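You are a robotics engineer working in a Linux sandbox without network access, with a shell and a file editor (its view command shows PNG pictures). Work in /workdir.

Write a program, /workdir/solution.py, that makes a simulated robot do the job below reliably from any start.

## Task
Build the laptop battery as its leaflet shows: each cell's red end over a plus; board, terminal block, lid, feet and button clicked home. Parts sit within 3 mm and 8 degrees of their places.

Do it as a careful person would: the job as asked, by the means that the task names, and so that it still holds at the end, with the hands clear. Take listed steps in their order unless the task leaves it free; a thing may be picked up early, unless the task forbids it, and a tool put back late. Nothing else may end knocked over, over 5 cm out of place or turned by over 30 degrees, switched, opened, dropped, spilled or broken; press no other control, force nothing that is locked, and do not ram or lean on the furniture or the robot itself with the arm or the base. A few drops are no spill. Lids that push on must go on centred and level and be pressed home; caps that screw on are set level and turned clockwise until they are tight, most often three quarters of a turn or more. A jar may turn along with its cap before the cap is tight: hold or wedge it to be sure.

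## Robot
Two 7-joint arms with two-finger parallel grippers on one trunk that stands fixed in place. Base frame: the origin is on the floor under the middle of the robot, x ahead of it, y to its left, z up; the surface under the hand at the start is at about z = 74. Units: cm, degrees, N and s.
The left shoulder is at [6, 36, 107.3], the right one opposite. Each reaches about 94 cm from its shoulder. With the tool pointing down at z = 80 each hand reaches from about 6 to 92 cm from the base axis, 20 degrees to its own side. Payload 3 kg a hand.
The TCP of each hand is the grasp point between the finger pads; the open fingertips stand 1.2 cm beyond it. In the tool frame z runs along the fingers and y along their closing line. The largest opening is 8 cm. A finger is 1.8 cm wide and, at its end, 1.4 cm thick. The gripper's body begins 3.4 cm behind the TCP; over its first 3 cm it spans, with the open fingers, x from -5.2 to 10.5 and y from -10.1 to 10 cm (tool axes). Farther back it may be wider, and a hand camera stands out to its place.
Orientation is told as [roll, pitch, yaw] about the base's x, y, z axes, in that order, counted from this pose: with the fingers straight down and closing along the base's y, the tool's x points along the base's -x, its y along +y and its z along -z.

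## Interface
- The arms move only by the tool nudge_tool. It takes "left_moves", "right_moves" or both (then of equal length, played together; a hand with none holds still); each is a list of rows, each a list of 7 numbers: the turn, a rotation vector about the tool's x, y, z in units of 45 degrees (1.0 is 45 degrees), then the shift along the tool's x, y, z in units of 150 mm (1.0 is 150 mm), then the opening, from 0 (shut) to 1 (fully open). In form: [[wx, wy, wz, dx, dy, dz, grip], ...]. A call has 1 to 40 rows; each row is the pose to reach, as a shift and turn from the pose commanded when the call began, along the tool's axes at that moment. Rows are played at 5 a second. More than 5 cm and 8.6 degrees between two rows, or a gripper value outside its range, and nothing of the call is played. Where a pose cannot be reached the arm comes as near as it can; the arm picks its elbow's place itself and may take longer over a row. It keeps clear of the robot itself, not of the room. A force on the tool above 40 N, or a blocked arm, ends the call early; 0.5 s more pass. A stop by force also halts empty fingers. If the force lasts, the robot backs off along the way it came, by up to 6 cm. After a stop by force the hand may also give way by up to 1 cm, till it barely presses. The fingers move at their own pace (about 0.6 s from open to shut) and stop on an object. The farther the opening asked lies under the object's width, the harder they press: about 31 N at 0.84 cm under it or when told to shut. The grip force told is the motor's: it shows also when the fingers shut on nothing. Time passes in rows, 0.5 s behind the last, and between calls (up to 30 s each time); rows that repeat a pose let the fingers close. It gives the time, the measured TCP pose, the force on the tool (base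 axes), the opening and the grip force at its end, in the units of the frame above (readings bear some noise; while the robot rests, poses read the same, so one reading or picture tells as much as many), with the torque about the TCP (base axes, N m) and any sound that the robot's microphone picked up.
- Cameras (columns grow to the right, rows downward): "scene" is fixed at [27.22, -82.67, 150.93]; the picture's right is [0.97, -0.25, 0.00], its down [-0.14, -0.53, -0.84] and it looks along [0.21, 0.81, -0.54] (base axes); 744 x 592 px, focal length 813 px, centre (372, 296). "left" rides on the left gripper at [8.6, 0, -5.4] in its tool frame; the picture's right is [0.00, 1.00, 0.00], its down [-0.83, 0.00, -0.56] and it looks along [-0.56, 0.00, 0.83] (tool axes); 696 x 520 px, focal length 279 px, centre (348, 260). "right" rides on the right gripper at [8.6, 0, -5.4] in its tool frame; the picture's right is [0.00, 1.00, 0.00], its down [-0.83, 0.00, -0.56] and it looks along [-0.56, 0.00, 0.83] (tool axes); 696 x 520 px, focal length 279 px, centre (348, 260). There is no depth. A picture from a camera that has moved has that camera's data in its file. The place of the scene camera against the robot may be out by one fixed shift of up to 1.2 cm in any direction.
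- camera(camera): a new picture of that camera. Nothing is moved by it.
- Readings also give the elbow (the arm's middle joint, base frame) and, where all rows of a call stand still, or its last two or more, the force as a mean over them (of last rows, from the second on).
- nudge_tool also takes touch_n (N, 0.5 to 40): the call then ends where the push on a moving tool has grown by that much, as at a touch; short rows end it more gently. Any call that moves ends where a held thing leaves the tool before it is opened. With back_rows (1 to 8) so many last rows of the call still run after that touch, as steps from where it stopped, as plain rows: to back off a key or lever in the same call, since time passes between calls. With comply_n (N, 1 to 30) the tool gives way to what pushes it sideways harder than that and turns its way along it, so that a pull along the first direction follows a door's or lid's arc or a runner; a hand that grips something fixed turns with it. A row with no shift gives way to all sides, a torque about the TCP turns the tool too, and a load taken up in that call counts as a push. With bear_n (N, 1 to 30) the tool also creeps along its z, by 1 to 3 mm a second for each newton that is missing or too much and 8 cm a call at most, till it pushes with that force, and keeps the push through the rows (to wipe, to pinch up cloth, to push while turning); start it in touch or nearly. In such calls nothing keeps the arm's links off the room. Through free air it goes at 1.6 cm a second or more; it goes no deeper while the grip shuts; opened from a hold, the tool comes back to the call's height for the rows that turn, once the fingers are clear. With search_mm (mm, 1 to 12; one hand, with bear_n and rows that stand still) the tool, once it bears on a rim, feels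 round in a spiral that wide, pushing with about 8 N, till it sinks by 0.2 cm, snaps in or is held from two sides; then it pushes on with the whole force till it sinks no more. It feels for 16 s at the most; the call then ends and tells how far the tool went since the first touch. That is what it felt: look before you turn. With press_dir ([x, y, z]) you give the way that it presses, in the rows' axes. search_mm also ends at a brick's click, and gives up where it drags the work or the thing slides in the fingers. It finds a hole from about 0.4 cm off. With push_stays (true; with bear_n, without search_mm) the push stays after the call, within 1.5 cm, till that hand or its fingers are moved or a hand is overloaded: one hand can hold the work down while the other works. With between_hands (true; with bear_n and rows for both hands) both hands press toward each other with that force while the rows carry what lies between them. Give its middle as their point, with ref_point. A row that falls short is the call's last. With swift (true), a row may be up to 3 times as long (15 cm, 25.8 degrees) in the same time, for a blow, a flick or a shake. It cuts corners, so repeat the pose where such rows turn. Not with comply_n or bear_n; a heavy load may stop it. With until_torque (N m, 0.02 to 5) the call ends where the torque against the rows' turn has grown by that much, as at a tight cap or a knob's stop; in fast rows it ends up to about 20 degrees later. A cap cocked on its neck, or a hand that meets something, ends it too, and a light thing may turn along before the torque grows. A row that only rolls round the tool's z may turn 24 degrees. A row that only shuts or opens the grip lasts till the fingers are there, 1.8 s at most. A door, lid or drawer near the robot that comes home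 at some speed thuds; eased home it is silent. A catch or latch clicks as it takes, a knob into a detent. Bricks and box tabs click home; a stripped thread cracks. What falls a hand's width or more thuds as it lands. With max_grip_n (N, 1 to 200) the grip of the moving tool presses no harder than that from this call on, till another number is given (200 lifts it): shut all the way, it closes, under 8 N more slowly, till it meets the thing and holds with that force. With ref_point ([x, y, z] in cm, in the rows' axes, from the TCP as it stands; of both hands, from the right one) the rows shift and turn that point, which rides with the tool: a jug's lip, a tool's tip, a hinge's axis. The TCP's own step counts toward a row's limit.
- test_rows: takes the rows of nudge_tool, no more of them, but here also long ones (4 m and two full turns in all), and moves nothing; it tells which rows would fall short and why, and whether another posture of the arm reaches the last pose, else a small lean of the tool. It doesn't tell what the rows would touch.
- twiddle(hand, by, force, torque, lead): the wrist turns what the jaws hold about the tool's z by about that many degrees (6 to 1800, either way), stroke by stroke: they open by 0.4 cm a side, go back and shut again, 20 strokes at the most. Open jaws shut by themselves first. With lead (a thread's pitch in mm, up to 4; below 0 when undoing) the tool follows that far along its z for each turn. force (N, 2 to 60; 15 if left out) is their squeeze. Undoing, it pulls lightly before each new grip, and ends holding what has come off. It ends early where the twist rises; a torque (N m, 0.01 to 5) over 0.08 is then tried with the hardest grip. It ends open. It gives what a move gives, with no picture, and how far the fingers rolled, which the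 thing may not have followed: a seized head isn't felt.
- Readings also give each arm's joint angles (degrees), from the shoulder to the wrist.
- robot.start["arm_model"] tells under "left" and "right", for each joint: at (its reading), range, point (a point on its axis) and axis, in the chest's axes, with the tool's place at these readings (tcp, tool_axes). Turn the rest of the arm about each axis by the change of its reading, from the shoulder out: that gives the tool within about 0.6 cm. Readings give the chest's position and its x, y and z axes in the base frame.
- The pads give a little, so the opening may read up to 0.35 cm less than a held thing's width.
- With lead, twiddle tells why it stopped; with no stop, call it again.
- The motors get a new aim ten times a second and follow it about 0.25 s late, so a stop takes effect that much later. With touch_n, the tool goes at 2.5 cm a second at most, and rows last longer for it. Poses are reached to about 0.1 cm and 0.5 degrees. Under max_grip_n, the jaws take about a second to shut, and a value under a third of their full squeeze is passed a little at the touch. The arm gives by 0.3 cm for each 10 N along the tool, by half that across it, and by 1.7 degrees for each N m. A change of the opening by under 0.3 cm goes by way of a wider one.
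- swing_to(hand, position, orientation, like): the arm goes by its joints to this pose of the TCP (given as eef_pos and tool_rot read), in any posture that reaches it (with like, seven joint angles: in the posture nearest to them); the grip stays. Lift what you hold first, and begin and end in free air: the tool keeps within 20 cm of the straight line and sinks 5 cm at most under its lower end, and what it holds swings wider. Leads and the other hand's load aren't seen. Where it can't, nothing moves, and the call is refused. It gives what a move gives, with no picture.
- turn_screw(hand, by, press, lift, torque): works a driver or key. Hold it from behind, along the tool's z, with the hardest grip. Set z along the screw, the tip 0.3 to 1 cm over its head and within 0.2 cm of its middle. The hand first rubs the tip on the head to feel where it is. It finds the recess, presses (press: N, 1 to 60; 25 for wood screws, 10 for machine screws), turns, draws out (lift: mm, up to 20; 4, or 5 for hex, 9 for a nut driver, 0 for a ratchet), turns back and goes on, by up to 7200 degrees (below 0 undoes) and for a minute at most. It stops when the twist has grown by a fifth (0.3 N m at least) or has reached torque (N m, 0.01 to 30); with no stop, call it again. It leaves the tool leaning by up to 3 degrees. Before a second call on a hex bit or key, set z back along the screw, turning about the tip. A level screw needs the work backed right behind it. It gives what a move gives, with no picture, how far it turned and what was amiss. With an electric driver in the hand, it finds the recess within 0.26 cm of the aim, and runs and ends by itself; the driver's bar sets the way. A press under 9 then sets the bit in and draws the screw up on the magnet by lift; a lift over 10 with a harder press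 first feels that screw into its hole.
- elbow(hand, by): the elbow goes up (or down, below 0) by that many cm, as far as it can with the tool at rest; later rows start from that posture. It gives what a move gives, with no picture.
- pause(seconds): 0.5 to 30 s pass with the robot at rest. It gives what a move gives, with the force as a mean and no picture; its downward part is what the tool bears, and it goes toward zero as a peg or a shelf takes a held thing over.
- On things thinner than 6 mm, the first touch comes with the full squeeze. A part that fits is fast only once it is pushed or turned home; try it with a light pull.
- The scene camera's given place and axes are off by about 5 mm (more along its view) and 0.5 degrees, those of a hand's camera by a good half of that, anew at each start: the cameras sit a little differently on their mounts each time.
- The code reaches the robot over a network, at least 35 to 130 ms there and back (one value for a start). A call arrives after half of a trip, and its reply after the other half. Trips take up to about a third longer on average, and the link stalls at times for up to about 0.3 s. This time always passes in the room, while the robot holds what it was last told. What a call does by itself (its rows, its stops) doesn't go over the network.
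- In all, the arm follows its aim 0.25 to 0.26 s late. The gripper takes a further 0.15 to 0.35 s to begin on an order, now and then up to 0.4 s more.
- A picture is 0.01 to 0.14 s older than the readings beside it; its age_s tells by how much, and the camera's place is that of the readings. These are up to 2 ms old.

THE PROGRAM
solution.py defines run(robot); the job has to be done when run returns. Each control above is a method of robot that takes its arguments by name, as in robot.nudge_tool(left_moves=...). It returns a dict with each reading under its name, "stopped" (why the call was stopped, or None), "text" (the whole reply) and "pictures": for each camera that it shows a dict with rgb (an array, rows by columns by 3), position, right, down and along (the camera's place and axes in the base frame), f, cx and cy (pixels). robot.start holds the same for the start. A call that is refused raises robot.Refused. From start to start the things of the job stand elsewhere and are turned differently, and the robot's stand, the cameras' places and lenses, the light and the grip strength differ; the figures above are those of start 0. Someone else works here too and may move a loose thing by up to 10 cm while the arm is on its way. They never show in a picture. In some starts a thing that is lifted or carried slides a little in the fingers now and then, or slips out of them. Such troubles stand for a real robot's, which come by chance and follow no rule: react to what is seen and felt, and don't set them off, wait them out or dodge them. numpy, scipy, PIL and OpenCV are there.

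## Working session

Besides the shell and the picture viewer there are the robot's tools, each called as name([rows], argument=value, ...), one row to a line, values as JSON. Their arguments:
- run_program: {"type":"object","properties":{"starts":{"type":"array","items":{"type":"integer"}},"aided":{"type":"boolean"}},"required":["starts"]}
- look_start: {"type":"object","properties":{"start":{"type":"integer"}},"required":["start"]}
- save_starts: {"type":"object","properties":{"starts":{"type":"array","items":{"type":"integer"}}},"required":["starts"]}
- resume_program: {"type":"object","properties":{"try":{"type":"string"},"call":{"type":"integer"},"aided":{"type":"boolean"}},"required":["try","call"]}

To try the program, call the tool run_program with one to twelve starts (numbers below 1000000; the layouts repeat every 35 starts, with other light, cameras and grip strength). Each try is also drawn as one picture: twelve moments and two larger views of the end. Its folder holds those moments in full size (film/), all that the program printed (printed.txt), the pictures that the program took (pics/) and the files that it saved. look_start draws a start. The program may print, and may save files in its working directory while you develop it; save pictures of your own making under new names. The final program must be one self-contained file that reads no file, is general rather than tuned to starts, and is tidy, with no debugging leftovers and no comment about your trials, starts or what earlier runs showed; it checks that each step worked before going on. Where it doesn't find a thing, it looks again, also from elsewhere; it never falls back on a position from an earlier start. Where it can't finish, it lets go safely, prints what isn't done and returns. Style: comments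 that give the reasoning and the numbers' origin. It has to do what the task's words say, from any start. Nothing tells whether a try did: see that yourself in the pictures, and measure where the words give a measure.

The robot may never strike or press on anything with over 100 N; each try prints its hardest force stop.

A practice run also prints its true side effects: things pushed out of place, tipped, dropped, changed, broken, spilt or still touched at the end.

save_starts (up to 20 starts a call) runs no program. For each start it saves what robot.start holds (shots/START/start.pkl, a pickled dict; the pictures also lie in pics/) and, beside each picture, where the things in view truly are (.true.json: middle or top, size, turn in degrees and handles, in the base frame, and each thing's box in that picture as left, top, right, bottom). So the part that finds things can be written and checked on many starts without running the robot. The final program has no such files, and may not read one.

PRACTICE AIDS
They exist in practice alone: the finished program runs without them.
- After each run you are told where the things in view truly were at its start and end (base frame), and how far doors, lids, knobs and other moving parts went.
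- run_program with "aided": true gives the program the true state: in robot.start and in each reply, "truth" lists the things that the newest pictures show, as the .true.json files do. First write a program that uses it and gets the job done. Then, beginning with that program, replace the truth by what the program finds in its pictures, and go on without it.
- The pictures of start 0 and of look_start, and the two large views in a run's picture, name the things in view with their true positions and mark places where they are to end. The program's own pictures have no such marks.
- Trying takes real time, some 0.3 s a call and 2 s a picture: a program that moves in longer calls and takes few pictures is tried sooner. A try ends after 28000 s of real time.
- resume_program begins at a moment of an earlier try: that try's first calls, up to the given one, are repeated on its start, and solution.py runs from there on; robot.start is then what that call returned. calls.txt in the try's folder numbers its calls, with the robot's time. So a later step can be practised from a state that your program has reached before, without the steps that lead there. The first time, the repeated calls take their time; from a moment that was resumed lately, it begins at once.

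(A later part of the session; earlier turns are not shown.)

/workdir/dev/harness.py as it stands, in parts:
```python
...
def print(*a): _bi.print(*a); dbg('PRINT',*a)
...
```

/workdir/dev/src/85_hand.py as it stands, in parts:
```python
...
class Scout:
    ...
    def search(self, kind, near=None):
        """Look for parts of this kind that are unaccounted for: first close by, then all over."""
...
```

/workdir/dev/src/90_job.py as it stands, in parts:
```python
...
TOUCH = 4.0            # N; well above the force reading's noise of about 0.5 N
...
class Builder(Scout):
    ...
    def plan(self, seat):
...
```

run_program(starts=[1,2,3,5,6,7,9,11,12,13,17,25], aided=true)

```text
start 1: the program ran to its end; ended at 683 s after 460 calls; force stops 0; side effects: none; picture: runs/013_start1/film.png
truly, at the start (base frame, cm): battery cell middle [84.0, 36.1, 74.9], turned 92.0 degrees; battery cell middle [42.7, 49.2, 74.9], turned -167.0 degrees; battery cell middle [65.1, 28.6, 74.9], turned 106.0 degrees; battery cell middle [72.1, 44.6, 74.9], turned -83.0 degrees; battery cell middle [62.3, 49.7, 74.9], turned 93.0 degrees; battery cell middle [55.3, 49.5, 74.9], turned -15.0 degrees; contact plate middle [54.0, -7.2, 74.9], turned -16.0 degrees; contact plate middle [41.4, 2.4, 74.9], turned -96.0 degrees; contact plate middle [42.4, 33.3, 74.9], turned -143.0 degrees; contact plate middle [61.6, 36.9, 75.5], turned 105.0 degrees; protection board middle [46.2, 10.5, 75.4], turned -90.0 degrees; terminal block middle [70.3, -4.7, 75.2], turned 93.0 degrees; battery lid middle [73.2, 20.5, 74.9], turned 96.0 degrees; battery foot middle [47.2, 32.3, 74.5], turned 133.0 degrees; battery foot middle [62.7, -10.5, 74.5], turned 139.0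 degrees; release button middle [52.2, 21.2, 74.6], turned 43.0 degrees
truly, at the end (base frame, cm): terminal block middle [58.7, 3.1, 76.3], turned 90.0 degrees; battery lid middle [58.7, 15.5, 76.9], turned -90.0 degrees; battery foot middle [58.8, 7.1, 77.8], turned 148.0 degrees; battery foot middle [58.7, 26.3, 77.8], turned 123.0 degrees; release button middle [58.7, 21.7, 77.9], turned 90.0 degrees; battery shell middle [58.7, 15.5, 75.4], turned -90.0 degrees; slotted stand middle [46.2, 18.5, 74.6], turned -90.0 degrees; cell rest middle [58.2, 40.0, 74.3], turned -90.0 degrees; battery leaflet middle [89.5, 8.5, 87.3], turned -91.0 degrees
lid: the hand did not arrive (stopped in row 12 (left hand): the held thing left the tool; the commanded pose is now the measured one)
lid: the lid does not go in

start 2: the program ran to its end; ended at 694 s after 462 calls; force stops 0; side effects: none; picture: runs/013_start2/film.png
truly, at the start (base frame, cm): battery cell middle [63.1, 43.9, 75.3], turned 175.0 degrees; battery cell middle [39.9, 5.3, 74.9], turned -105.0 degrees; battery cell middle [78.9, 46.1, 74.9], turned -68.0 degrees; battery cell middle [65.5, 20.4, 74.9], turned -90.0 degrees; battery cell middle [72.5, 38.1, 74.9], turned 84.0 degrees; battery cell middle [54.5, 48.1, 74.9], turned 154.0 degrees; contact plate middle [38.8, 34.3, 74.9], turned -62.0 degrees; contact plate middle [39.6, -3.2, 74.9], turned 84.0 degrees; contact plate middle [46.9, 4.3, 74.9], turned -131.0 degrees; contact plate middle [47.4, -2.5, 74.9], turned -66.0 degrees; protection board middle [47.1, 14.0, 75.4], turned -87.0 degrees; terminal block middle [55.8, -14.9, 75.2], turned -82.0 degrees; battery lid middle [70.0, 14.5, 74.9], turned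 -89.0 degrees; battery foot middle [38.8, 18.5, 74.5], turned 152.0 degrees; battery foot middle [66.0, -10.7, 74.5], turned 82.0 degrees; release button middle [73.7, -5.8, 74.6], turned -60.0 degrees
truly, at the end (base frame, cm): terminal block middle [58.8, 3.0, 76.3], turned -90.0 degrees; battery lid middle [58.8, 15.4, 76.9], turned -90.0 degrees; battery foot middle [58.8, 7.0, 77.8], turned 152.0 degrees; battery foot middle [58.7, 26.2, 77.8], turned 81.0 degrees; release button middle [58.7, 21.6, 77.9], turned -90.0 degrees; battery shell middle [58.8, 15.4, 75.4], turned -90.0 degrees; slotted stand middle [46.7, 22.0, 74.6], turned -87.0 degrees; cell rest middle [58.2, 40.0, 74.3], turned -90.0 degrees; battery leaflet middle [85.2, 18.8, 87.3], turned -90.0 degrees
lid: the lid does not go in
lid: the lid does not go in

start 3: the program ran to its end; ended at 682 s after 442 calls; force stops 0; side effects: none; picture: runs/013_start3/film.png
truly, at the start (base frame, cm): battery cell middle [59.7, 33.8, 75.1], turned -74.0 degrees; battery cell middle [47.7, 20.5, 74.9], turned 125.0 degrees; battery cell middle [64.4, 49.4, 74.9], turned 157.0 degrees; battery cell middle [81.3, 30.0, 74.9], turned 170.0 degrees; battery cell middle [84.8, 49.9, 74.9], turned -108.0 degrees; battery cell middle [75.1, 41.1, 75.4], turned -54.0 degrees; contact plate middle [59.3, 5.2, 74.9], turned 120.0 degrees; contact plate middle [49.8, 30.9, 74.9], turned -179.0 degrees; contact plate middle [55.0, 48.4, 74.9], turned 32.0 degrees; contact plate middle [82.1, -10.5, 74.9], turned 79.0 degrees; protection board middle [56.2, 10.5, 75.4], turned -90.0 degrees; terminal block middle [61.7, -0.8, 75.2], turned -14.0 degrees; battery lid middle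 [81.6, 12.4, 74.9], turned -98.0 degrees; battery foot middle [48.1, 10.9, 74.5], turned -14.0 degrees; battery foot middle [48.1, 0.4, 74.5], turned -135.0 degrees; release button middle [60.3, -7.1, 74.6], turned -56.0 degrees
truly, at the end (base frame, cm): terminal block middle [68.7, 3.0, 76.3], turned -90.0 degrees; battery lid middle [68.8, 15.4, 77.0], turned -90.0 degrees; battery foot middle [68.7, 7.0, 77.9], turned -29.0 degrees; battery foot middle [68.8, 26.2, 77.9], turned -135.0 degrees; release button middle [68.8, 21.6, 78.1], turned -91.0 degrees; battery shell middle [68.8, 15.4, 75.4], turned -90.0 degrees; slotted stand middle [56.2, 18.5, 74.6], turned -90.0 degrees; cell rest middle [68.2, 40.0, 74.3], turned -90.0 degrees; battery leaflet middle [100.9, 12.0, 87.3], turned -92.0 degrees

start 5: the program ran to its end; ended at 613 s after 419 calls; force stops 0; side effects: none; picture: runs/013_start5/film.png
truly, at the start (base frame, cm): battery cell middle [38.6, 35.8, 74.9], turned 171.0 degrees; battery cell middle [58.4, 46.1, 75.2], turned 102.0 degrees; battery cell middle [74.5, 44.9, 74.9], turned 111.0 degrees; battery cell middle [49.8, 50.0, 74.9], turned -34.0 degrees; battery cell middle [64.6, 50.0, 74.9], turned 86.0 degrees; battery cell middle [40.8, 45.4, 74.9], turned -170.0 degrees; contact plate middle [60.5, 38.7, 75.3], turned 155.0 degrees; contact plate middle [44.8, 29.7, 75.4], turned -105.0 degrees; contact plate middle [72.6, -10.7, 74.9], turned 49.0 degrees; contact plate middle [64.3, 34.0, 74.9], turned 97.0 degrees; protection board middle [43.5, 12.4, 75.4], turned -90.0 degrees; terminal block middle [45.5, -4.8, 75.2], turned -92.0 degrees; battery lid middle [73.5, 16.8, 74.9], turned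 -90.0 degrees; battery foot middle [55.2, -3.8, 74.5], turned 40.0 degrees; battery foot middle [72.5, -0.1, 74.5], turned 90.0 degrees; release button middle [51.5, 0.2, 74.6], turned 131.0 degrees
truly, at the end (base frame, cm): battery cell middle [60.5, 25.0, 76.0], turned -90.0 degrees; battery cell middle [57.1, 17.6, 76.0], turned -90.0 degrees; battery cell middle [57.0, 24.8, 76.0], turned -90.0 degrees; battery cell middle [57.1, 10.4, 76.0], turned -90.0 degrees; battery cell middle [60.5, 17.6, 76.0], turned -90.0 degrees; battery cell middle [60.5, 10.4, 76.0], turned -90.0 degrees; contact plate middle [58.8, 14.1, 76.0], turned 90.0 degrees; contact plate middle [58.7, 21.3, 76.0], turned -88.0 degrees; contact plate middle [58.8, 6.9, 76.0], turned 90.0 degrees; contact plate middle [58.8, 28.5, 76.0], turned 90.0 degrees; protection board middle [58.7, 5.2, 76.0], turned -90.0 degrees; terminal block middle [58.7, 3.1, 76.3], turned -90.0 degrees; battery lid middle [65.4, 11.8, 75.4], turned -90.0 degrees; battery foot middle [55.2, -3.8, 74.5], turned 40.0 degrees; battery foot middle [72.5, -0.1, 74.5], turned 90.0 degrees; release button middle [51.5, 0.2, 74.6], turned 131.0 degrees
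cell: the hand did not arrive (stopped in row 14 (left hand): the held thing left the tool; the commanded pose is now the measured one)
cell: the hand did not arrive (stopped in row 9 (left hand): the held thing left the tool; the commanded pose is now the measured one)
cell: the cell is not in the fingers
lid: the hand did not arrive (stopped in row 7 (left hand): the held thing left the tool; the commanded pose is now the measured one)
lid: the hand did not rise (stopped in row 4 (left hand): the held thing left the tool; the commanded pose is now the measured one)
lid: the hand did not rise (stopped in row 4 (left hand): the held thing left the tool; the commanded pose is now the measured one)
lid: the fingers met something beside the lid
lid: the fingers met something beside the lid

start 6: the program ran to its end; ended at 601 s after 422 calls; force stops 0; side effects: none; picture: runs/013_start6/film.png
truly, at the start (base frame, cm): battery cell middle [45.0, 29.5, 74.9], turned 112.0 degrees; battery cell middle [48.5, 43.8, 74.9], turned -133.0 degrees; battery cell middle [63.5, 50.4, 74.9], turned -179.0 degrees; battery cell middle [86.0, 39.0, 74.9], turned -98.0 degrees; battery cell middle [73.3, 49.8, 74.9], turned -16.0 degrees; battery cell middle [79.4, 33.7, 74.9], turned -107.0 degrees; contact plate middle [53.3, 5.1, 74.9], turned 88.0 degrees; contact plate middle [58.5, 34.2, 74.9], turned 100.0 degrees; contact plate middle [65.9, -7.1, 74.9], turned -66.0 degrees; contact plate middle [47.7, -6.6, 74.9], turned -42.0 degrees; protection board middle [53.6, 13.6, 75.4], turned -92.0 degrees; terminal block middle [55.0, -2.8, 75.2], turned -110.0 degrees; battery lid middle [74.1, 14.1, 74.9], turned -90.0 degrees; battery foot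 middle [47.5, -0.7, 74.5], turned 73.0 degrees; battery foot middle [75.9, -6.1, 74.5], turned 22.0 degrees; release button middle [71.5, -8.3, 74.6], turned -25.0 degrees
truly, at the end (base frame, cm): battery cell middle [65.5, 25.0, 76.0], turned -90.0 degrees; battery cell middle [62.1, 25.0, 76.0], turned -90.0 degrees; battery cell middle [62.1, 17.6, 76.0], turned -90.0 degrees; battery cell middle [62.0, 10.4, 76.0], turned -90.0 degrees; battery cell middle [65.4, 17.6, 76.0], turned -90.0 degrees; battery cell middle [65.5, 10.4, 76.0], turned -90.0 degrees; contact plate middle [63.8, 28.5, 76.0], turned 90.0 degrees; contact plate middle [63.8, 21.3, 76.0], turned 90.0 degrees; contact plate middle [63.8, 14.1, 76.0], turned -91.0 degrees; contact plate middle [63.8, 6.9, 76.0], turned -90.0 degrees; protection board middle [63.8, 5.1, 76.0], turned -90.0 degrees; terminal block middle [63.8, 3.0, 76.3], turned -90.0 degrees; battery lid middle [74.1, 13.8, 74.9], turned -90.0 degrees; battery foot middle [47.5, -0.7, 74.5], turned 73.0 degrees; battery foot middle [75.9, -6.1, 74.5], turned 22.0 degrees; release button middle [71.5, -8.3, 74.6], turned -25.0 degrees
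contact plate: the contact plate is not in the fingers
lid: the hand did not rise (stopped in row 3 (left hand): the held thing left the tool; the commanded pose is now the measured one)
lid: the fingers met something beside the lid
lid: the fingers met something beside the lid
lid: the fingers met something beside the lid
lid: the fingers met something beside the lid

start 7: the program ran to its end; ended at 659 s after 431 calls; force stops 0; side effects: none; picture: runs/013_start7/film.png
truly, at the start (base frame, cm): battery cell middle [44.1, 32.0, 74.9], turned -96.0 degrees; battery cell middle [44.3, 40.4, 74.9], turned 55.0 degrees; battery cell middle [44.0, 22.0, 74.9], turned -1.0 degrees; battery cell middle [84.0, 39.8, 74.9], turned 51.0 degrees; battery cell middle [56.6, 48.7, 74.9], turned -3.0 degrees; battery cell middle [51.2, 32.5, 74.9], turned -17.0 degrees; contact plate middle [48.1, 2.0, 74.9], turned -48.0 degrees; contact plate middle [74.6, 29.2, 74.9], turned 84.0 degrees; contact plate middle [46.5, 48.3, 74.9], turned -34.0 degrees; contact plate middle [60.1, 42.5, 75.5], turned 136.0 degrees; protection board middle [52.6, 10.0, 75.4], turned -93.0 degrees; terminal block middle [62.2, -11.0, 75.2], turned 114.0 degrees; battery lid middle [75.8, 9.9, 74.9], turned -83.0 degrees; battery foot middle [43.5, 5.4, 74.5], turned -81.0 degrees; battery foot middle [66.4, -1.5, 74.5], turned 114.0 degrees; release button middle [55.0, -7.2, 74.6], turned -93.0 degrees
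truly, at the end (base frame, cm): terminal block middle [63.8, 3.0, 76.3], turned 90.0 degrees; battery lid middle [63.8, 15.4, 76.9], turned -90.0 degrees; battery foot middle [63.8, 26.2, 77.8], turned -80.0 degrees; battery foot middle [63.7, 7.0, 77.8], turned 114.0 degrees; release button middle [63.8, 21.6, 77.9], turned -90.0 degrees; battery shell middle [63.8, 15.4, 75.4], turned -90.0 degrees; slotted stand middle [53.0, 18.0, 74.6], turned -93.0 degrees; cell rest middle [64.1, 41.2, 74.3], turned -93.0 degrees; battery leaflet middle [93.1, 10.0, 87.3], turned -87.0 degrees
lid: the lid does not go in
lid: the lid does not go in

start 9: the program ran to its end; ended at 721 s after 465 calls; force stops 0; side effects: none; picture: runs/013_start9/film.png
truly, at the start (base frame, cm): battery cell middle [42.4, 25.9, 74.9], turned 66.0 degrees; battery cell middle [73.3, 34.6, 74.9], turned 161.0 degrees; battery cell middle [48.6, 42.5, 74.9], turned 154.0 degrees; battery cell middle [49.1, 54.0, 74.9], turned -13.0 degrees; battery cell middle [85.8, 45.0, 74.9], turned 148.0 degrees; battery cell middle [65.5, 44.8, 75.3], turned -160.0 degrees; contact plate middle [56.0, 8.6, 74.9], turned -31.0 degrees; contact plate middle [48.2, 35.4, 74.9], turned 148.0 degrees; contact plate middle [69.7, 47.9, 75.3], turned 89.0 degrees; contact plate middle [60.0, -4.6, 74.9], turned -125.0 degrees; protection board middle [51.2, 15.5, 75.4], turned -90.0 degrees; terminal block middle [55.1, 0.8, 75.2], turned -137.0 degrees; battery lid middle [77.9, 14.6, 74.9], turned -86.0 degrees; battery foot middle [71.1, 28.2, 74.5], turned -54.0 degrees; battery foot middle [65.3, -5.9, 74.5], turned 23.0 degrees; release button middle [46.0, 8.3, 74.6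], turned -44.0 degrees
truly, at the end (base frame, cm): terminal block middle [63.7, 8.1, 76.3], turned -90.0 degrees; battery lid middle [63.7, 20.5, 76.9], turned -90.0 degrees; battery foot middle [63.8, 12.1, 77.8], turned -54.0 degrees; battery foot middle [63.7, 31.3, 77.8], turned 38.0 degrees; release button middle [63.7, 26.7, 77.9], turned -90.0 degrees; battery shell middle [63.7, 20.5, 75.4], turned -90.0 degrees; slotted stand middle [51.2, 23.5, 74.6], turned -90.0 degrees; cell rest middle [67.2, 44.6, 74.3], turned -90.0 degrees; battery leaflet middle [94.6, 18.2, 87.3], turned -93.0 degrees
cell: the hand did not arrive (stopped in row 12 (left hand): the held thing left the tool; the commanded pose is now the measured one)
cell: the hand did not rise (stopped in row 5 (left hand): the held thing left the tool; the commanded pose is now the measured one)
lid: the lid does not go in
lid: the lid does not go in

start 11: the program ran to its end; ended at 691 s after 446 calls; force stops 0; side effects: none; picture: runs/013_start11/film.png
truly, at the start (base frame, cm): battery cell middle [56.3, 51.7, 74.9], turned 155.0 degrees; battery cell middle [55.9, 38.6, 74.9], turned 141.0 degrees; battery cell middle [77.7, 54.8, 74.9], turned 83.0 degrees; battery cell middle [82.2, 37.0, 74.9], turned -170.0 degrees; battery cell middle [88.8, 55.4, 74.9], turned -42.0 degrees; battery cell middle [66.2, 55.2, 74.9], turned -64.0 degrees; contact plate middle [67.9, 37.8, 74.9], turned -75.0 degrees; contact plate middle [55.7, 5.3, 74.9], turned -7.0 degrees; contact plate middle [63.5, 1.8, 74.9], turned 14.0 degrees; contact plate middle [71.8, -1.8, 74.9], turned -69.0 degrees; protection board middle [63.0, 15.6, 75.4], turned -88.0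 degrees; terminal block middle [54.2, -1.3, 75.2], turned -4.0 degrees; battery lid middle [84.7, 18.9, 74.9], turned -85.0 degrees; battery foot middle [78.3, -1.5, 74.5], turned -96.0 degrees; battery foot middle [76.8, -5.6, 74.5], turned -169.0 degrees; release button middle [66.6, -2.8, 74.6], turned -95.0 degrees
truly, at the end (base frame, cm): terminal block middle [73.7, 8.1, 76.3], turned -90.0 degrees; battery lid middle [73.7, 20.5, 76.9], turned -90.0 degrees; battery foot middle [73.7, 31.3, 77.8], turned -81.0 degrees; battery foot middle [73.7, 12.1, 77.8], turned -153.0 degrees; release button middle [73.7, 26.7, 77.9], turned -90.0 degrees; slotted stand middle [62.7, 23.6, 74.6], turned -88.0 degrees; battery shell middle [73.7, 20.5, 75.4], turned -90.0 degrees; cell rest middle [73.2, 45.0, 74.3], turned -90.0 degrees; battery leaflet middle [104.6, 17.6, 87.3], turned -79.0 degrees
lid: the lid does not go in
lid: the lid does not go in

start 12: the program ran to its end; ended at 839 s after 534 calls; force stops 0; side effects: none; picture: runs/013_start12/film.png
truly, at the start (base frame, cm): battery cell middle [59.5, 54.6, 74.9], turned 38.0 degrees; battery cell middle [45.3, 38.6, 74.9], turned -15.0 degrees; battery cell middle [63.3, 38.5, 75.1], turned -32.0 degrees; battery cell middle [50.0, 53.4, 74.9], turned 35.0 degrees; battery cell middle [67.9, 56.2, 74.9], turned 163.0 degrees; battery cell middle [74.8, 50.5, 75.1], turned 82.0 degrees; contact plate middle [49.6, 3.0, 74.9], turned -132.0 degrees; contact plate middle [75.8, 27.9, 74.9], turned -68.0 degrees; contact plate middle [75.2, 41.0, 74.7], turned -29.0 degrees; contact plate middle [51.0, 8.9, 74.9], turned -134.0 degrees; protection board middle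 [51.8, 16.1, 75.4], turned -88.0 degrees; terminal block middle [43.2, 30.5, 75.2], turned 128.0 degrees; battery lid middle [74.4, 8.3, 74.9], turned 82.0 degrees; battery foot middle [50.9, -6.2, 74.5], turned -120.0 degrees; battery foot middle [57.8, 35.1, 74.5], turned 9.0 degrees; release button middle [60.0, -4.8, 74.6], turned -136.0 degrees
truly, at the end (base frame, cm): terminal block middle [63.8, 8.1, 76.3], turned 90.0 degrees; battery lid middle [63.8, 20.5, 76.9], turned -90.0 degrees; battery foot middle [63.7, 31.3, 77.8], turned -134.0 degrees; battery foot middle [63.8, 12.1, 77.8], turned 9.0 degrees; release button middle [63.7, 26.7, 77.9], turned -90.0 degrees; battery shell middle [63.8, 20.5, 75.4], turned -90.0 degrees; slotted stand middle [51.7, 24.1, 74.6], turned -88.0 degrees; cell rest middle [63.0, 43.9, 74.3], turned -90.0 degrees; battery leaflet middle [91.6, 30.6, 87.3], turned -91.0 degrees

start 13: the program ran to its end; ended at 776 s after 482 calls; force stops 0; side effects: none; picture: runs/013_start13/film.png
truly, at the start (base frame, cm): battery cell middle [28.2, 28.3, 74.9], turned 36.0 degrees; battery cell middle [37.8, 51.0, 74.9], turned -28.0 degrees; battery cell middle [60.6, 39.3, 75.3], turned -19.0 degrees; battery cell middle [48.2, 34.1, 74.9], turned 1.0 degrees; battery cell middle [55.2, 49.2, 74.9], turned 35.0 degrees; battery cell middle [37.2, 32.5, 74.9], turned -21.0 degrees; contact plate middle [42.8, 13.2, 74.9], turned -159.0 degrees; contact plate middle [28.9, 16.6, 74.9], turned 26.0 degrees; contact plate middle [39.1, 0.7, 74.9], turned 144.0 degrees; contact plate middle [42.0, -7.8, 74.9], turned -3.0 degrees; protection board middle [36.2, 10.5, 75.4], turned -90.0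 degrees; terminal block middle [56.7, -4.9, 75.2], turned -116.0 degrees; battery lid middle [63.3, 11.1, 74.9], turned -90.0 degrees; battery foot middle [55.5, 14.6, 74.5], turned -90.0 degrees; battery foot middle [46.3, -7.0, 74.5], turned -63.0 degrees; release button middle [31.1, 3.9, 74.6], turned -47.0 degrees
truly, at the end (base frame, cm): terminal block middle [48.8, 3.0, 76.3], turned -90.0 degrees; battery lid middle [48.8, 15.4, 76.9], turned -90.0 degrees; battery foot middle [48.7, 7.0, 77.8], turned -75.0 degrees; battery foot middle [48.8, 26.2, 77.8], turned -79.0 degrees; release button middle [48.8, 21.6, 77.9], turned -91.0 degrees; battery shell middle [48.8, 15.4, 75.4], turned -90.0 degrees; slotted stand middle [36.2, 18.4, 74.6], turned -90.0 degrees; cell rest middle [48.2, 40.0, 74.3], turned -90.0 degrees; battery leaflet middle [79.2, 16.0, 87.3], turned -93.0 degrees; parts stand middle [46.2, -76.0, 74.7], turned -90.0 degrees
lid: the lid does not go in

start 17: the program ran to its end; ended at 325 s after 213 calls; force stops 0; side effects: none; picture: runs/013_start17/film.png
truly, at the start (base frame, cm): battery cell middle [51.0, 71.8, 74.9], turned -169.0 degrees; battery cell middle [41.3, 53.8, 75.1], turned 132.0 degrees; battery cell middle [35.1, 60.5, 75.2], turned 6.0 degrees; battery cell middle [61.5, 70.0, 74.9], turned -53.0 degrees; battery cell middle [37.6, 67.9, 74.9], turned 11.0 degrees; battery cell middle [61.7, 57.8, 75.2], turned 35.0 degrees; contact plate middle [51.9, 54.8, 74.6], turned 90.0 degrees; contact plate middle [35.4, 17.5, 74.9], turned 160.0 degrees; contact plate middle [46.1, 13.0, 74.9], turned -57.0 degrees; contact plate middle [39.5, 12.5, 74.9], turned -151.0 degrees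; protection board middle [39.0, 28.7, 75.4], turned -90.0 degrees; terminal block middle [30.1, 30.6, 75.2], turned 77.0 degrees; battery lid middle [59.5, 33.5, 74.9], turned 79.0 degrees; battery foot middle [44.0, 17.2, 74.5], turned 157.0 degrees; battery foot middle [53.3, 17.0, 74.5], turned -115.0 degrees; release button middle [31.9, 24.9, 74.6], turned 110.0 degrees
truly, at the end (base frame, cm): battery cell middle [51.0, 71.8, 74.9], turned -169.0 degrees; battery cell middle [41.3, 53.8, 75.1], turned 132.0 degrees; battery cell middle [35.1, 60.5, 75.2], turned 6.0 degrees; battery cell middle [61.5, 70.0, 74.9], turned -53.0 degrees; battery cell middle [37.6, 67.9, 74.9], turned 11.0 degrees; battery cell middle [61.7, 57.8, 75.2], turned 35.0 degrees; contact plate middle [60.7, 12.6, 74.2], turned 64.0 degrees; contact plate middle [48.6, 41.3, 76.0], turned 90.0 degrees; contact plate middle [48.6, 9.5, 74.2], turned 68.0 degrees; contact plate middle [48.7, 48.5, 76.0], turned -90.0 degrees; protection board middle [39.0, 28.7, 75.4], turned -90.0 degrees; terminal block middle [30.1, 30.6, 75.2], turned 77.0 degrees; battery lid middle [59.5, 33.5, 74.9], turned 79.0 degrees; battery foot middle [44.0, 17.2, 74.5], turned 157.0 degrees; battery foot middle [53.3, 17.0, 74.5], turned -115.0 degrees; release button middle [31.9, 24.9, 74.6], turned 110.0 degrees
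contact plate: the hand did not arrive (stopped in row 11 (left hand): the held thing left the tool; the commanded pose is now the measured one)

start 25: the program ran to its end; ended at 301 s after 188 calls; force stops 0; side effects: none; picture: runs/013_start25/film.png
truly, at the start (base frame, cm): battery cell middle [71.4, 50.6, 74.9], turned -180.0 degrees; battery cell middle [59.0, 32.0, 74.9], turned 178.0 degrees; battery cell middle [80.0, 46.9, 74.9], turned -109.0 degrees; battery cell middle [46.1, 33.3, 74.9], turned -3.0 degrees; battery cell middle [44.7, 47.6, 74.9], turned -66.0 degrees; battery cell middle [70.3, 31.5, 74.9], turned 170.0 degrees; contact plate middle [43.5, 19.4, 74.9], turned 56.0 degrees; contact plate middle [58.4, 52.6, 74.9], turned -82.0 degrees; contact plate middle [53.8, 44.8, 74.6], turned 90.0 degrees; contact plate middle [69.3, -8.8, 74.9], turned 58.0 degrees; protection board middle [51.2, 9.2, 75.4], turned -95.0 degrees; terminal block middle [55.7, 1.4, 75.2], turned 70.0 degrees; battery lid middle [76.8, 14.8, 74.9], turned -84.0 degrees; battery foot middle [50.2, 2.3, 74.5], turned -156.0 degrees; battery foot middle [55.4, -10.0, 74.5], turned -132.0 degrees; release button middle [51.3, -10.3, 74.6], turned 42.0 degrees
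truly, at the end (base frame, cm): battery cell middle [71.4, 50.6, 74.9], turned -180.0 degrees; battery cell middle [59.0, 32.0, 74.9], turned 178.0 degrees; battery cell middle [80.0, 46.9, 74.9], turned -109.0 degrees; battery cell middle [46.1, 33.3, 74.9], turned -3.0 degrees; battery cell middle [44.7, 47.6, 74.9], turned -66.0 degrees; battery cell middle [70.3, 31.5, 74.9], turned 170.0 degrees; contact plate middle [63.6, 21.4, 76.0], turned 90.0 degrees; contact plate middle [63.6, 14.2, 76.0], turned 90.0 degrees; contact plate middle [46.5, -3.9, 74.2], turned 28.0 degrees; contact plate middle [63.7, 28.6, 76.0], turned 89.0 degrees; protection board middle [51.2, 9.2, 75.4], turned -95.0 degrees; terminal block middle [55.7, 1.4, 75.2], turned 70.0 degrees; battery lid middle [76.8, 14.8, 74.9], turned -84.0 degrees; battery foot middle [50.2, 2.3, 74.5], turned -156.0 degrees; battery foot middle [55.4, -10.0, 74.5], turned -132.0 degrees; release button middle [51.3, -10.3, 74.6], turned 42.0 degrees
contact plate: the contact plate is not in the fingers
contact plate: the contact plate is not in the fingers
```

```bash
cd /workdir
cat > dev/slips.py <<'EOF'
import re,sys,glob,numpy as np
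pat=re.compile(r"\. (\d+) t(\d+) (\{.*?\})? ?\[(.*?)\] \[(.*?)\] F \[(.*?)\] w ([\d.]+) .* e -?\d+ (.*?)(?:\| +(\w+) \[(.*?)\] tilt (\d+))?$")
for d in sorted(glob.glob('runs/%s_*'%sys.argv[1]),key=lambda d:int(d.split('start')[1])):
    prev=None; plan=''; t0=None
    for l in open(d+'/log.txt'):
        if l.startswith('PLAN'): plan=l.strip(); prev=None; t0=None; gw=float(plan.split()[-1])
        m=pat.search(l)
        if not m or not plan: continue
        n,t,opt,pos,rot,F,w,note,name,p,tilt=m.groups(); w=float(w)
        holding=gw-0.25<w<gw+0.05
        if holding and t0 is None: t0=int(t)
        if 'left the tool' in note: print(d[9:],n,'OUT after %ds'%(int(t)-(t0 or 0)),plan[5:25],gw,'at',pos,rot,name,p)
        if holding and p and name in plan:
            p=np.array(p.split(),float)
            if prev is not None and abs(p-prev[0]).max()>0.25: print(d[9:],n,'slide after %ds'%(int(t)-t0),name,gw,prev[0],'->',p,'tilt',prev[1],tilt,opt or '')
            prev=(p,tilt)
        elif not holding: prev=None
EOF
python dev/slips.py 013; tail -qn1 runs/013_*/log.txt | tr '\n' ';'
```

```text
start1 319 OUT after 6s lid True 2.78 [73.83 2.62 at 63.93, 15.08, 82.91 0.2, 0.2, -72.3 None None
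start5 121 OUT after 5s cell True 0.3 [38.67 1.8 at 57.46, 26.45, 80.7 0.2, -0.2, 76.2 None None
start5 135 slide after 4s cell 1.8 [ 0.1 -0.   0.9] -> [0.1 0.  1.3] tilt 0 0 
start5 250 OUT after 8s cell False 17.03 [ 5 1.8 at 45.08, 20.23, 80.86 -16.5, 15.6, -72.0 None None
start5 346 OUT after 4s lid True 2.25 [73.52 2.62 at 58.63, 15.47, 81.45 -0.1, 0.2, -0.2 None None
start5 359 OUT after 2s lid True 2.01 [65.25 2.62 at 65.26, 18.57, 79.69 -0.3, 10.2, 1.3 None None
start5 398 OUT after 1s lid True 2.0 [65.75  2.62 at 65.71, 18.31, 79.5 -0.1, 10.2, -0.4 None None
start6 226 slide after 6s cell 6.5 [-0.  -0.   0.7] -> [ 0.1 -0.1  1. ] tilt 0 20 
start6 386 OUT after 1s lid True 2.25 [74.01 2.62 at 74.01, 20.09, 78.85 -0.3, 0.3, 0.3 None None
start9 120 OUT after 4s cell True 0.25 [65.4 1.8 at 65.45, 30.23, 80.77 0.0, 0.1, 88.3 None None
start9 210 OUT after 2s cell False 11.67 [ 6 6.5 at 61.69, 38.96, 80.59 -0.6, 0.1, -87.6 None None
start17 49 OUT after 4s contact plate True 0 0.48 at 48.55, 47.66, 80.88 -0.5, -0.3, 0.4 None None
REAL 799 cpu 25;REAL 817 cpu 18;REAL 892 cpu 24;REAL 858 cpu 26;REAL 406 cpu 49;REAL 833 cpu 21;REAL 355 cpu 16;REAL 758 cpu 17;REAL 684 cpu 27;REAL 677 cpu 21;REAL 817 cpu 18;REAL 850 cpu 23;
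```

```bash
cd /workdir && cat > lg <<'EOF'
#!/bin/sh
# lg RUN START FROM TO : log lines between two call numbers
awk -v a=$3 -v b=$4 '/^  \. /{n=$2+0} n>=a && n<=b' runs/$1_start$2/log.txt | grep -v '^     truth' | grep -v ' pic [0-9]*$' | sed -E 's/ q \[[^]]*\] e -?[0-9]+//; s/in row [0-9]+ \(left hand\): //; s/the force on the tool changed by as much as was asked/TOUCH/; s/; the com[a-z ]*//; s/\{.touch_n.: ([0-9.]*)\}/T\1/; s/, / /g' | cut -c1-${5:-150}
EOF
chmod +x lg; ./lg 013 5 116 137; echo; ./lg 013 5 342 362; echo; ./lg 013 6 381 402
```

```text
CONFIRM cell [ 0.04  0.05  0.01 -0.    0.18 -0.18] 0.81 0.93
  . 117 t164  [38.63 35.88 77.47] [0.1 -0.1 -8.8] F [0.1 -0.1 -0.2] w 3.25   
  . 118 t167 T4.0 [38.62 35.87 75.79] [0.1 -0.1 -8.8] F [0.2 -0.2 -0.1] w 3.25   |  cell [ 0.  -0.1  0.9] tilt 0
  . 119 t169  [38.61 35.87 75.79] [0.1 -0.2 -8.8] F [-0.4 0.5 -0.2] w 1.69   |  cell [0.  0.  0.9] tilt 0
  . 120 t170  [38.55 35.94 80.75] [0.1 -0.1 -8.8] F [1.0 0.0 -1.4] w 1.69   |  cell [-0.1 -0.   0.9] tilt 0
  . 121 t174  [57.46 26.45 80.7] [0.2 -0.2 76.2] F [-0.6 -0.4 0.4] w 0.0 the held thing left the tool
PRINT cell: the hand did not arrive (stopped the held thing left the tool)
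  . 122 t175  [57.4 26.51 80.73] [0.2 -0.2 76.2] F [-0.1 -0.6 -0.4] w 0.99   
  . 123 t177  [65.14 33.65 86.82] [-0.1 11.9 76.1] F [0.5 0.4 -0.2] w 7.99   
  . 125 t179  [56.1 38.86 86.93] [-0.1 11.9 76.1] F [-1.2 0.6 0.0] w 7.99   
  . 127 t180  [56.22 28.23 86.81] [0.1 12.1 76.1] F [-0.6 -0.5 0.8] w 7.99   
PLAN cell True 0.21 [50.67 29.92 75.75  0.01 -0.01  0.   45.63] 1.8
  . 129 t183  [50.59 29.94 80.23] [-0.2 0.2 45.7] F [-0.2 -0.3 1.0] w 3.14   
CONFIRM cell [ 0.02  0.05  0.01  0.    0.28 -0.17] 0.82 0.94
  . 131 t184  [50.62 29.91 77.55] [0.1 -0.2 45.7] F [-0.1 -0.2 0.3] w 3.14   
  . 132 t188 T4.0 [50.64 29.97 75.77] [0.0 -0.2 45.3] F [0.2 -0.1 0.0] w 3.14   |  cell [ 0.  -0.1  0.9] tilt 0
  . 133 t189  [50.64 29.97 75.78] [0.0 -0.2 45.3] F [0.9 -0.2 0.2] w 1.7   |  cell [ 0.1 -0.   0.9] tilt 0
  . 134 t191  [50.66 29.97 80.8] [0.0 -0.2 45.3] F [-0.1 0.4 -1.2] w 1.7   |  cell [ 0.1 -0.   0.9] tilt 0
  . 135 t193  [60.42 25.06 80.72] [0.0 0.0 89.5] F [-0.2 -0.4 -0.2] w 1.69   |  cell [0.1 0.  1.3] tilt 0
HELD cell [0.11 0.   1.14] [-0.12 -0.   -0.27  0.    2.46 -0.14] 0.59 wide [-0.05 -0.   -0.39 -0.   -0.43 -0.2 ] 0.68
  . 137 t194  [60.5 25.15 79.47] [-0.2 2.5 90.0] F [-0.3 0.3 -0.8] w 1.69   |  cell [0.1 0.  1.4] tilt 2

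  . 342 t514  [73.5 23.04 78.05] [0.2 -0.2 -0.2] F [0.7 0.4 0.5] w 3.99   
  . 343 t516 T4.0 [73.48 23.03 76.58] [0.2 -0.1 -0.3] F [-0.3 -0.7 0.4] w 3.99   
  . 344 t518  [73.47 23.02 76.58] [0.1 -0.1 -0.3] F [-0.8 0.0 -0.7] w 2.58   
  . 345 t520  [73.49 23.06 81.63] [0.2 -0.1 -0.3] F [0.6 0.9 -0.8] w 2.58   
  . 346 t522  [58.63 15.47 81.45] [-0.1 0.2 -0.2] F [0.1 -0.6 0.3] w 0.01 the held thing left the tool
PRINT lid: the hand did not arrive (stopped the held thing left the tool)
  . 347 t523  [58.63 15.47 81.46] [-0.1 0.2 -0.2] F [-0.3 0.3 0.6] w 1.0   
  . 348 t525  [71.85 15.45 86.94] [0.0 11.9 -0.3] F [0.7 0.7 0.3] w 8.0   
  . 350 t527  [63.0 20.73 86.93] [0.0 11.8 -0.3] F [0.4 -0.2 0.2] w 8.0   
  . 352 t529  [62.87 10.2 86.81] [0.0 11.9 -0.3] F [-0.2 -0.4 0.2] w 8.0   
PLAN lid True 2.01 [65.25 18.65 77.08 -0.13  9.98  0.    1.18] 2.62
  . 354 t532  [65.17 18.72 80.25] [0.2 10.1 1.4] F [-0.1 -0.2 0.3] w 3.99   
CONFIRM lid [ 0.01  0.   -0.01 -0.22 -0.02  0.08] 0.88 0.91
  . 356 t533  [65.27 18.6 78.52] [0.2 10.1 1.3] F [-0.5 0.3 0.0] w 3.99   
  . 357 t536 T4.0 [65.32 18.6 77.1] [-0.2 10.3 1.3] F [-0.4 0.4 0.4] w 3.99   
  . 358 t537  [65.33 18.59 77.11] [-0.3 10.3 1.3] F [-0.2 -0.5 -0.1] w 2.56   
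  . 359 t539  [65.26 18.57 79.69] [-0.3 10.2 1.3] F [0.0 0.5 0.0] w 0.04 the held thing left the tool
PRINT lid: the hand did not rise (stopped the held thing left the tool)
  . 360 t541  [65.24 18.57 79.6] [-0.2 10.3 1.3] F [-0.7 -0.3 0.0] w 1.02   
  . 361 t542  [65.24 18.57 80.28] [-0.2 10.3 1.3] F [-0.4 -0.9 0.0] w 1.02   
  . 362 t544  [78.47 18.67 86.83] [0.0 11.7 1.3] F [-0.3 0.3 0.1] w 8.0   

  . 381 t545  [74.09 20.51 80.24] [0.0 -0.2 0.3] F [-1.0 -0.1 -0.3] w 3.99   
CONFIRM lid [ 0.   -0.01  0.   -0.22 -0.02 -0.02] 0.79 0.9
  . 383 t546  [73.98 20.26 78.14] [0.0 -0.2 0.3] F [-0.1 0.1 0.3] w 3.99   
  . 384 t549 T4.0 [73.98 20.15 76.69] [0.2 0.2 0.3] F [0.5 0.3 -0.2] w 3.99   
  . 385 t551  [73.96 20.12 76.69] [-0.3 0.4 0.3] F [-0.1 -0.5 0.3] w 2.58   
  . 386 t552  [74.01 20.09 78.85] [-0.3 0.3 0.3] F [0.6 1.0 0.9] w 0.0 the held thing left the tool
PRINT lid: the hand did not rise (stopped the held thing left the tool)
  . 387 t553  [73.97 20.15 78.67] [-0.3 0.4 0.3] F [-0.1 -0.3 -0.1] w 1.0   
  . 388 t554  [73.99 20.12 80.1] [-0.3 0.4 0.3] F [0.1 0.6 -0.1] w 1.0   
  . 389 t559  [74.79 15.09 87.0] [0.0 12.1 -134.6] F [0.2 -0.7 0.1] w 8.0   
  . 391 t561  [65.84 19.84 86.97] [0.0 12.0 -134.6] F [0.2 -1.0 -0.5] w 8.0   
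  . 393 t562  [65.88 10.15 86.88] [0.0 12.0 -134.6] F [0.3 -0.8 -0.1] w 8.0   
PLAN lid True 2.38 [74.   21.7  76.62  0.04 -0.04  0.    0.49] 2.62
  . 395 t568  [74.09 21.6 80.37] [0.0 -0.2 0.5] F [-0.8 1.0 0.1] w 4.02   
CONFIRM lid [-0.01 -0.    0.01 -0.15 -0.06 -0.04] 0.6 0.93
  . 397 t569  [74.08 21.54 78.12] [0.0 -0.2 0.4] F [0.6 -0.1 0.6] w 4.02   
  . 398 t570  [74.13 21.63 78.1] [0.2 0.3 0.4] F [0.0 -0.3 0.2] w 4.02   
  . 399 t571  [73.93 21.7 78.12] [0.2 0.2 0.4] F [0.1 0.1 0.4] w 4.02   
  . 400 t574 T4.0 [74.02 21.69 77.06] [-0.2 0.0 0.4] F [0.1 0.3 -0.2] w 4.02 TOUCH
PRINT lid: the fingers met something beside the lid
  . 401 t575  [74.11 21.91 80.21] [-0.2 0.0 0.3] F [0.5 -0.4 0.1] w 4.02   
  . 402 t576 {'hand': 'left' 'by': 10} [74.09 21.83 80.28] [-0.2 0.0 0.3] F [0.7 -0.3 0.1] w 4.02  {'left hand out of reach approached as far as the a
PLAN lid True 2.0 [74.   21.71 76.62 -0.02  0.11  0.    0.45] 2.62
```

```bash
cd /workdir && grep -h -E '^(LOWERED|SEARCHED|PRESSED|FINGERTIP|PLAN)' runs/013_start3/log.txt | awk '/PLAN board/{f=1} f' | cut -c1-90; for k in board 'terminal block' lid foot button; do echo $k: $(grep -h "^FINGERTIP $k" runs/013_*/log.txt | sed -E "s/FINGERTIP $k //; s/\['snap'\]//"); done; for k in 'contact plate' cell board 'terminal block' lid foot button; do echo $k: $(grep -h "^LOWERED $k" runs/013_*/log.txt | sed -E "s/LOWERED $k //; s/ \['snap'\]/s/; s/\[\]//; s/0\././"); done
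```

```text
PLAN board True 0.0 [ 56.2   10.45  76.72   0.45   0.49  -0.   -90.02] 4.4
LOWERED board -0.01 ['snap']
FINGERTIP board 0.03 ['snap']
PLAN terminal block True 0.42 [ 61.7   -0.81  76.47   0.01  -0.02   0.   -13.85] 3.6
LOWERED terminal block 0.04 ['snap']
FINGERTIP terminal block 0.08 ['snap']
PLAN lid True 1.54 [ 82.52  19.17  75.49  -0.01   0.     0.   -97.93] 5.8
LOWERED lid 0.16 []
PRESSED 0.14 []
FINGERTIP lid 0.19 ['snap']
PLAN foot True 0.0 [ 48.11   0.41  75.46  -0.01  -0.01   0.   -89.86] 1.6
LOWERED foot 0.07 ['snap']
FINGERTIP foot 0.19 ['snap']
PLAN foot True 0.04 [ 48.08  10.85  75.45  -0.    -0.     0.   -89.86] 1.6
LOWERED foot 0.04 ['snap']
FINGERTIP foot 0.15 ['snap']
PLAN button True 0.18 [ 60.31  -7.17  75.77  -0.02   0.01   0.   -56.96] 1.0
LOWERED button 0.34 []
SEARCHED 0.24 []
PRESSED 0.22 []
FINGERTIP button 0.1 ['snap']
board: -0.03 -0.0 -0.03 -0.06 -0.02 0.03 -0.0 -0.06 -0.04 -0.02
terminal block: 0.04 0.05 0.02 0.01 0.04 0.08 0.05 -0.01 0.04 0.04
lid: 0.01 0.03 0.01 -0.03 0.0 0.19 0.0 0.01
foot: 0.04 0.05 0.03 0.03 0.04 0.04 0.0 -0.0 0.02 0.02 0.19 0.15 0.05 0.05 0.03 0.01
button: 0.04 0.05 0.01 -0.01 0.01 0.1 0.02 0.01
contact plate: .01 .04 .97 .0 -.0 .5 -.07 -.01 .01 -.04 .02 .51 .55 .91 -.03 -.07 -.02 .02 .19 .85 .74 .07 .45 .0 .5 -.02 .72 .07 .01 .02 .97 .03 .08 .13 .08 -.04 -.0 .02 .02 .69 -.04 -.02 .01 .74 .97
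cell: .0 -.0 -.01 -.03 -.01 -.02 -.01 .03 .02 .01 -.03 .0 -.03 -.04 -.03 -.05 -.0 -.02 -.03 -.06 1.49 -.04 -.08 -.05 -.04 -.03 -.01 -.04 -.04 -.02 .01 .02 .01 -.02 .0 .01 .17 -.0 -.01 -.02 -.01 -.02 -.06 -.07 -.08 -.05 -.09 -.09 -.03 -.02 -.05 -.03 -.03 -.04 -.02 -.01 -.07 -.01 -.01 -.01
board: -.04s -.01s .03s .0s -.05s -.01s .0s -.04s -.05s -.05
terminal block: .04s .48 .04s .05s .04s .04s .08s .05s .06s -.0s
lid: .76 .15 .93 .88 .16 .37 .91 .15 .89 .72 .15 .16 .94 .85 .15 .84 .73 .14
foot: .01s .01s -.01s -.0s .23 -.01s -.05s -.03s -.03s -.06s .07s .04s -.06s -.01s .03s -.03s
button: .01s -.05s -.05s .03s .04s .34 .08s .09s
```

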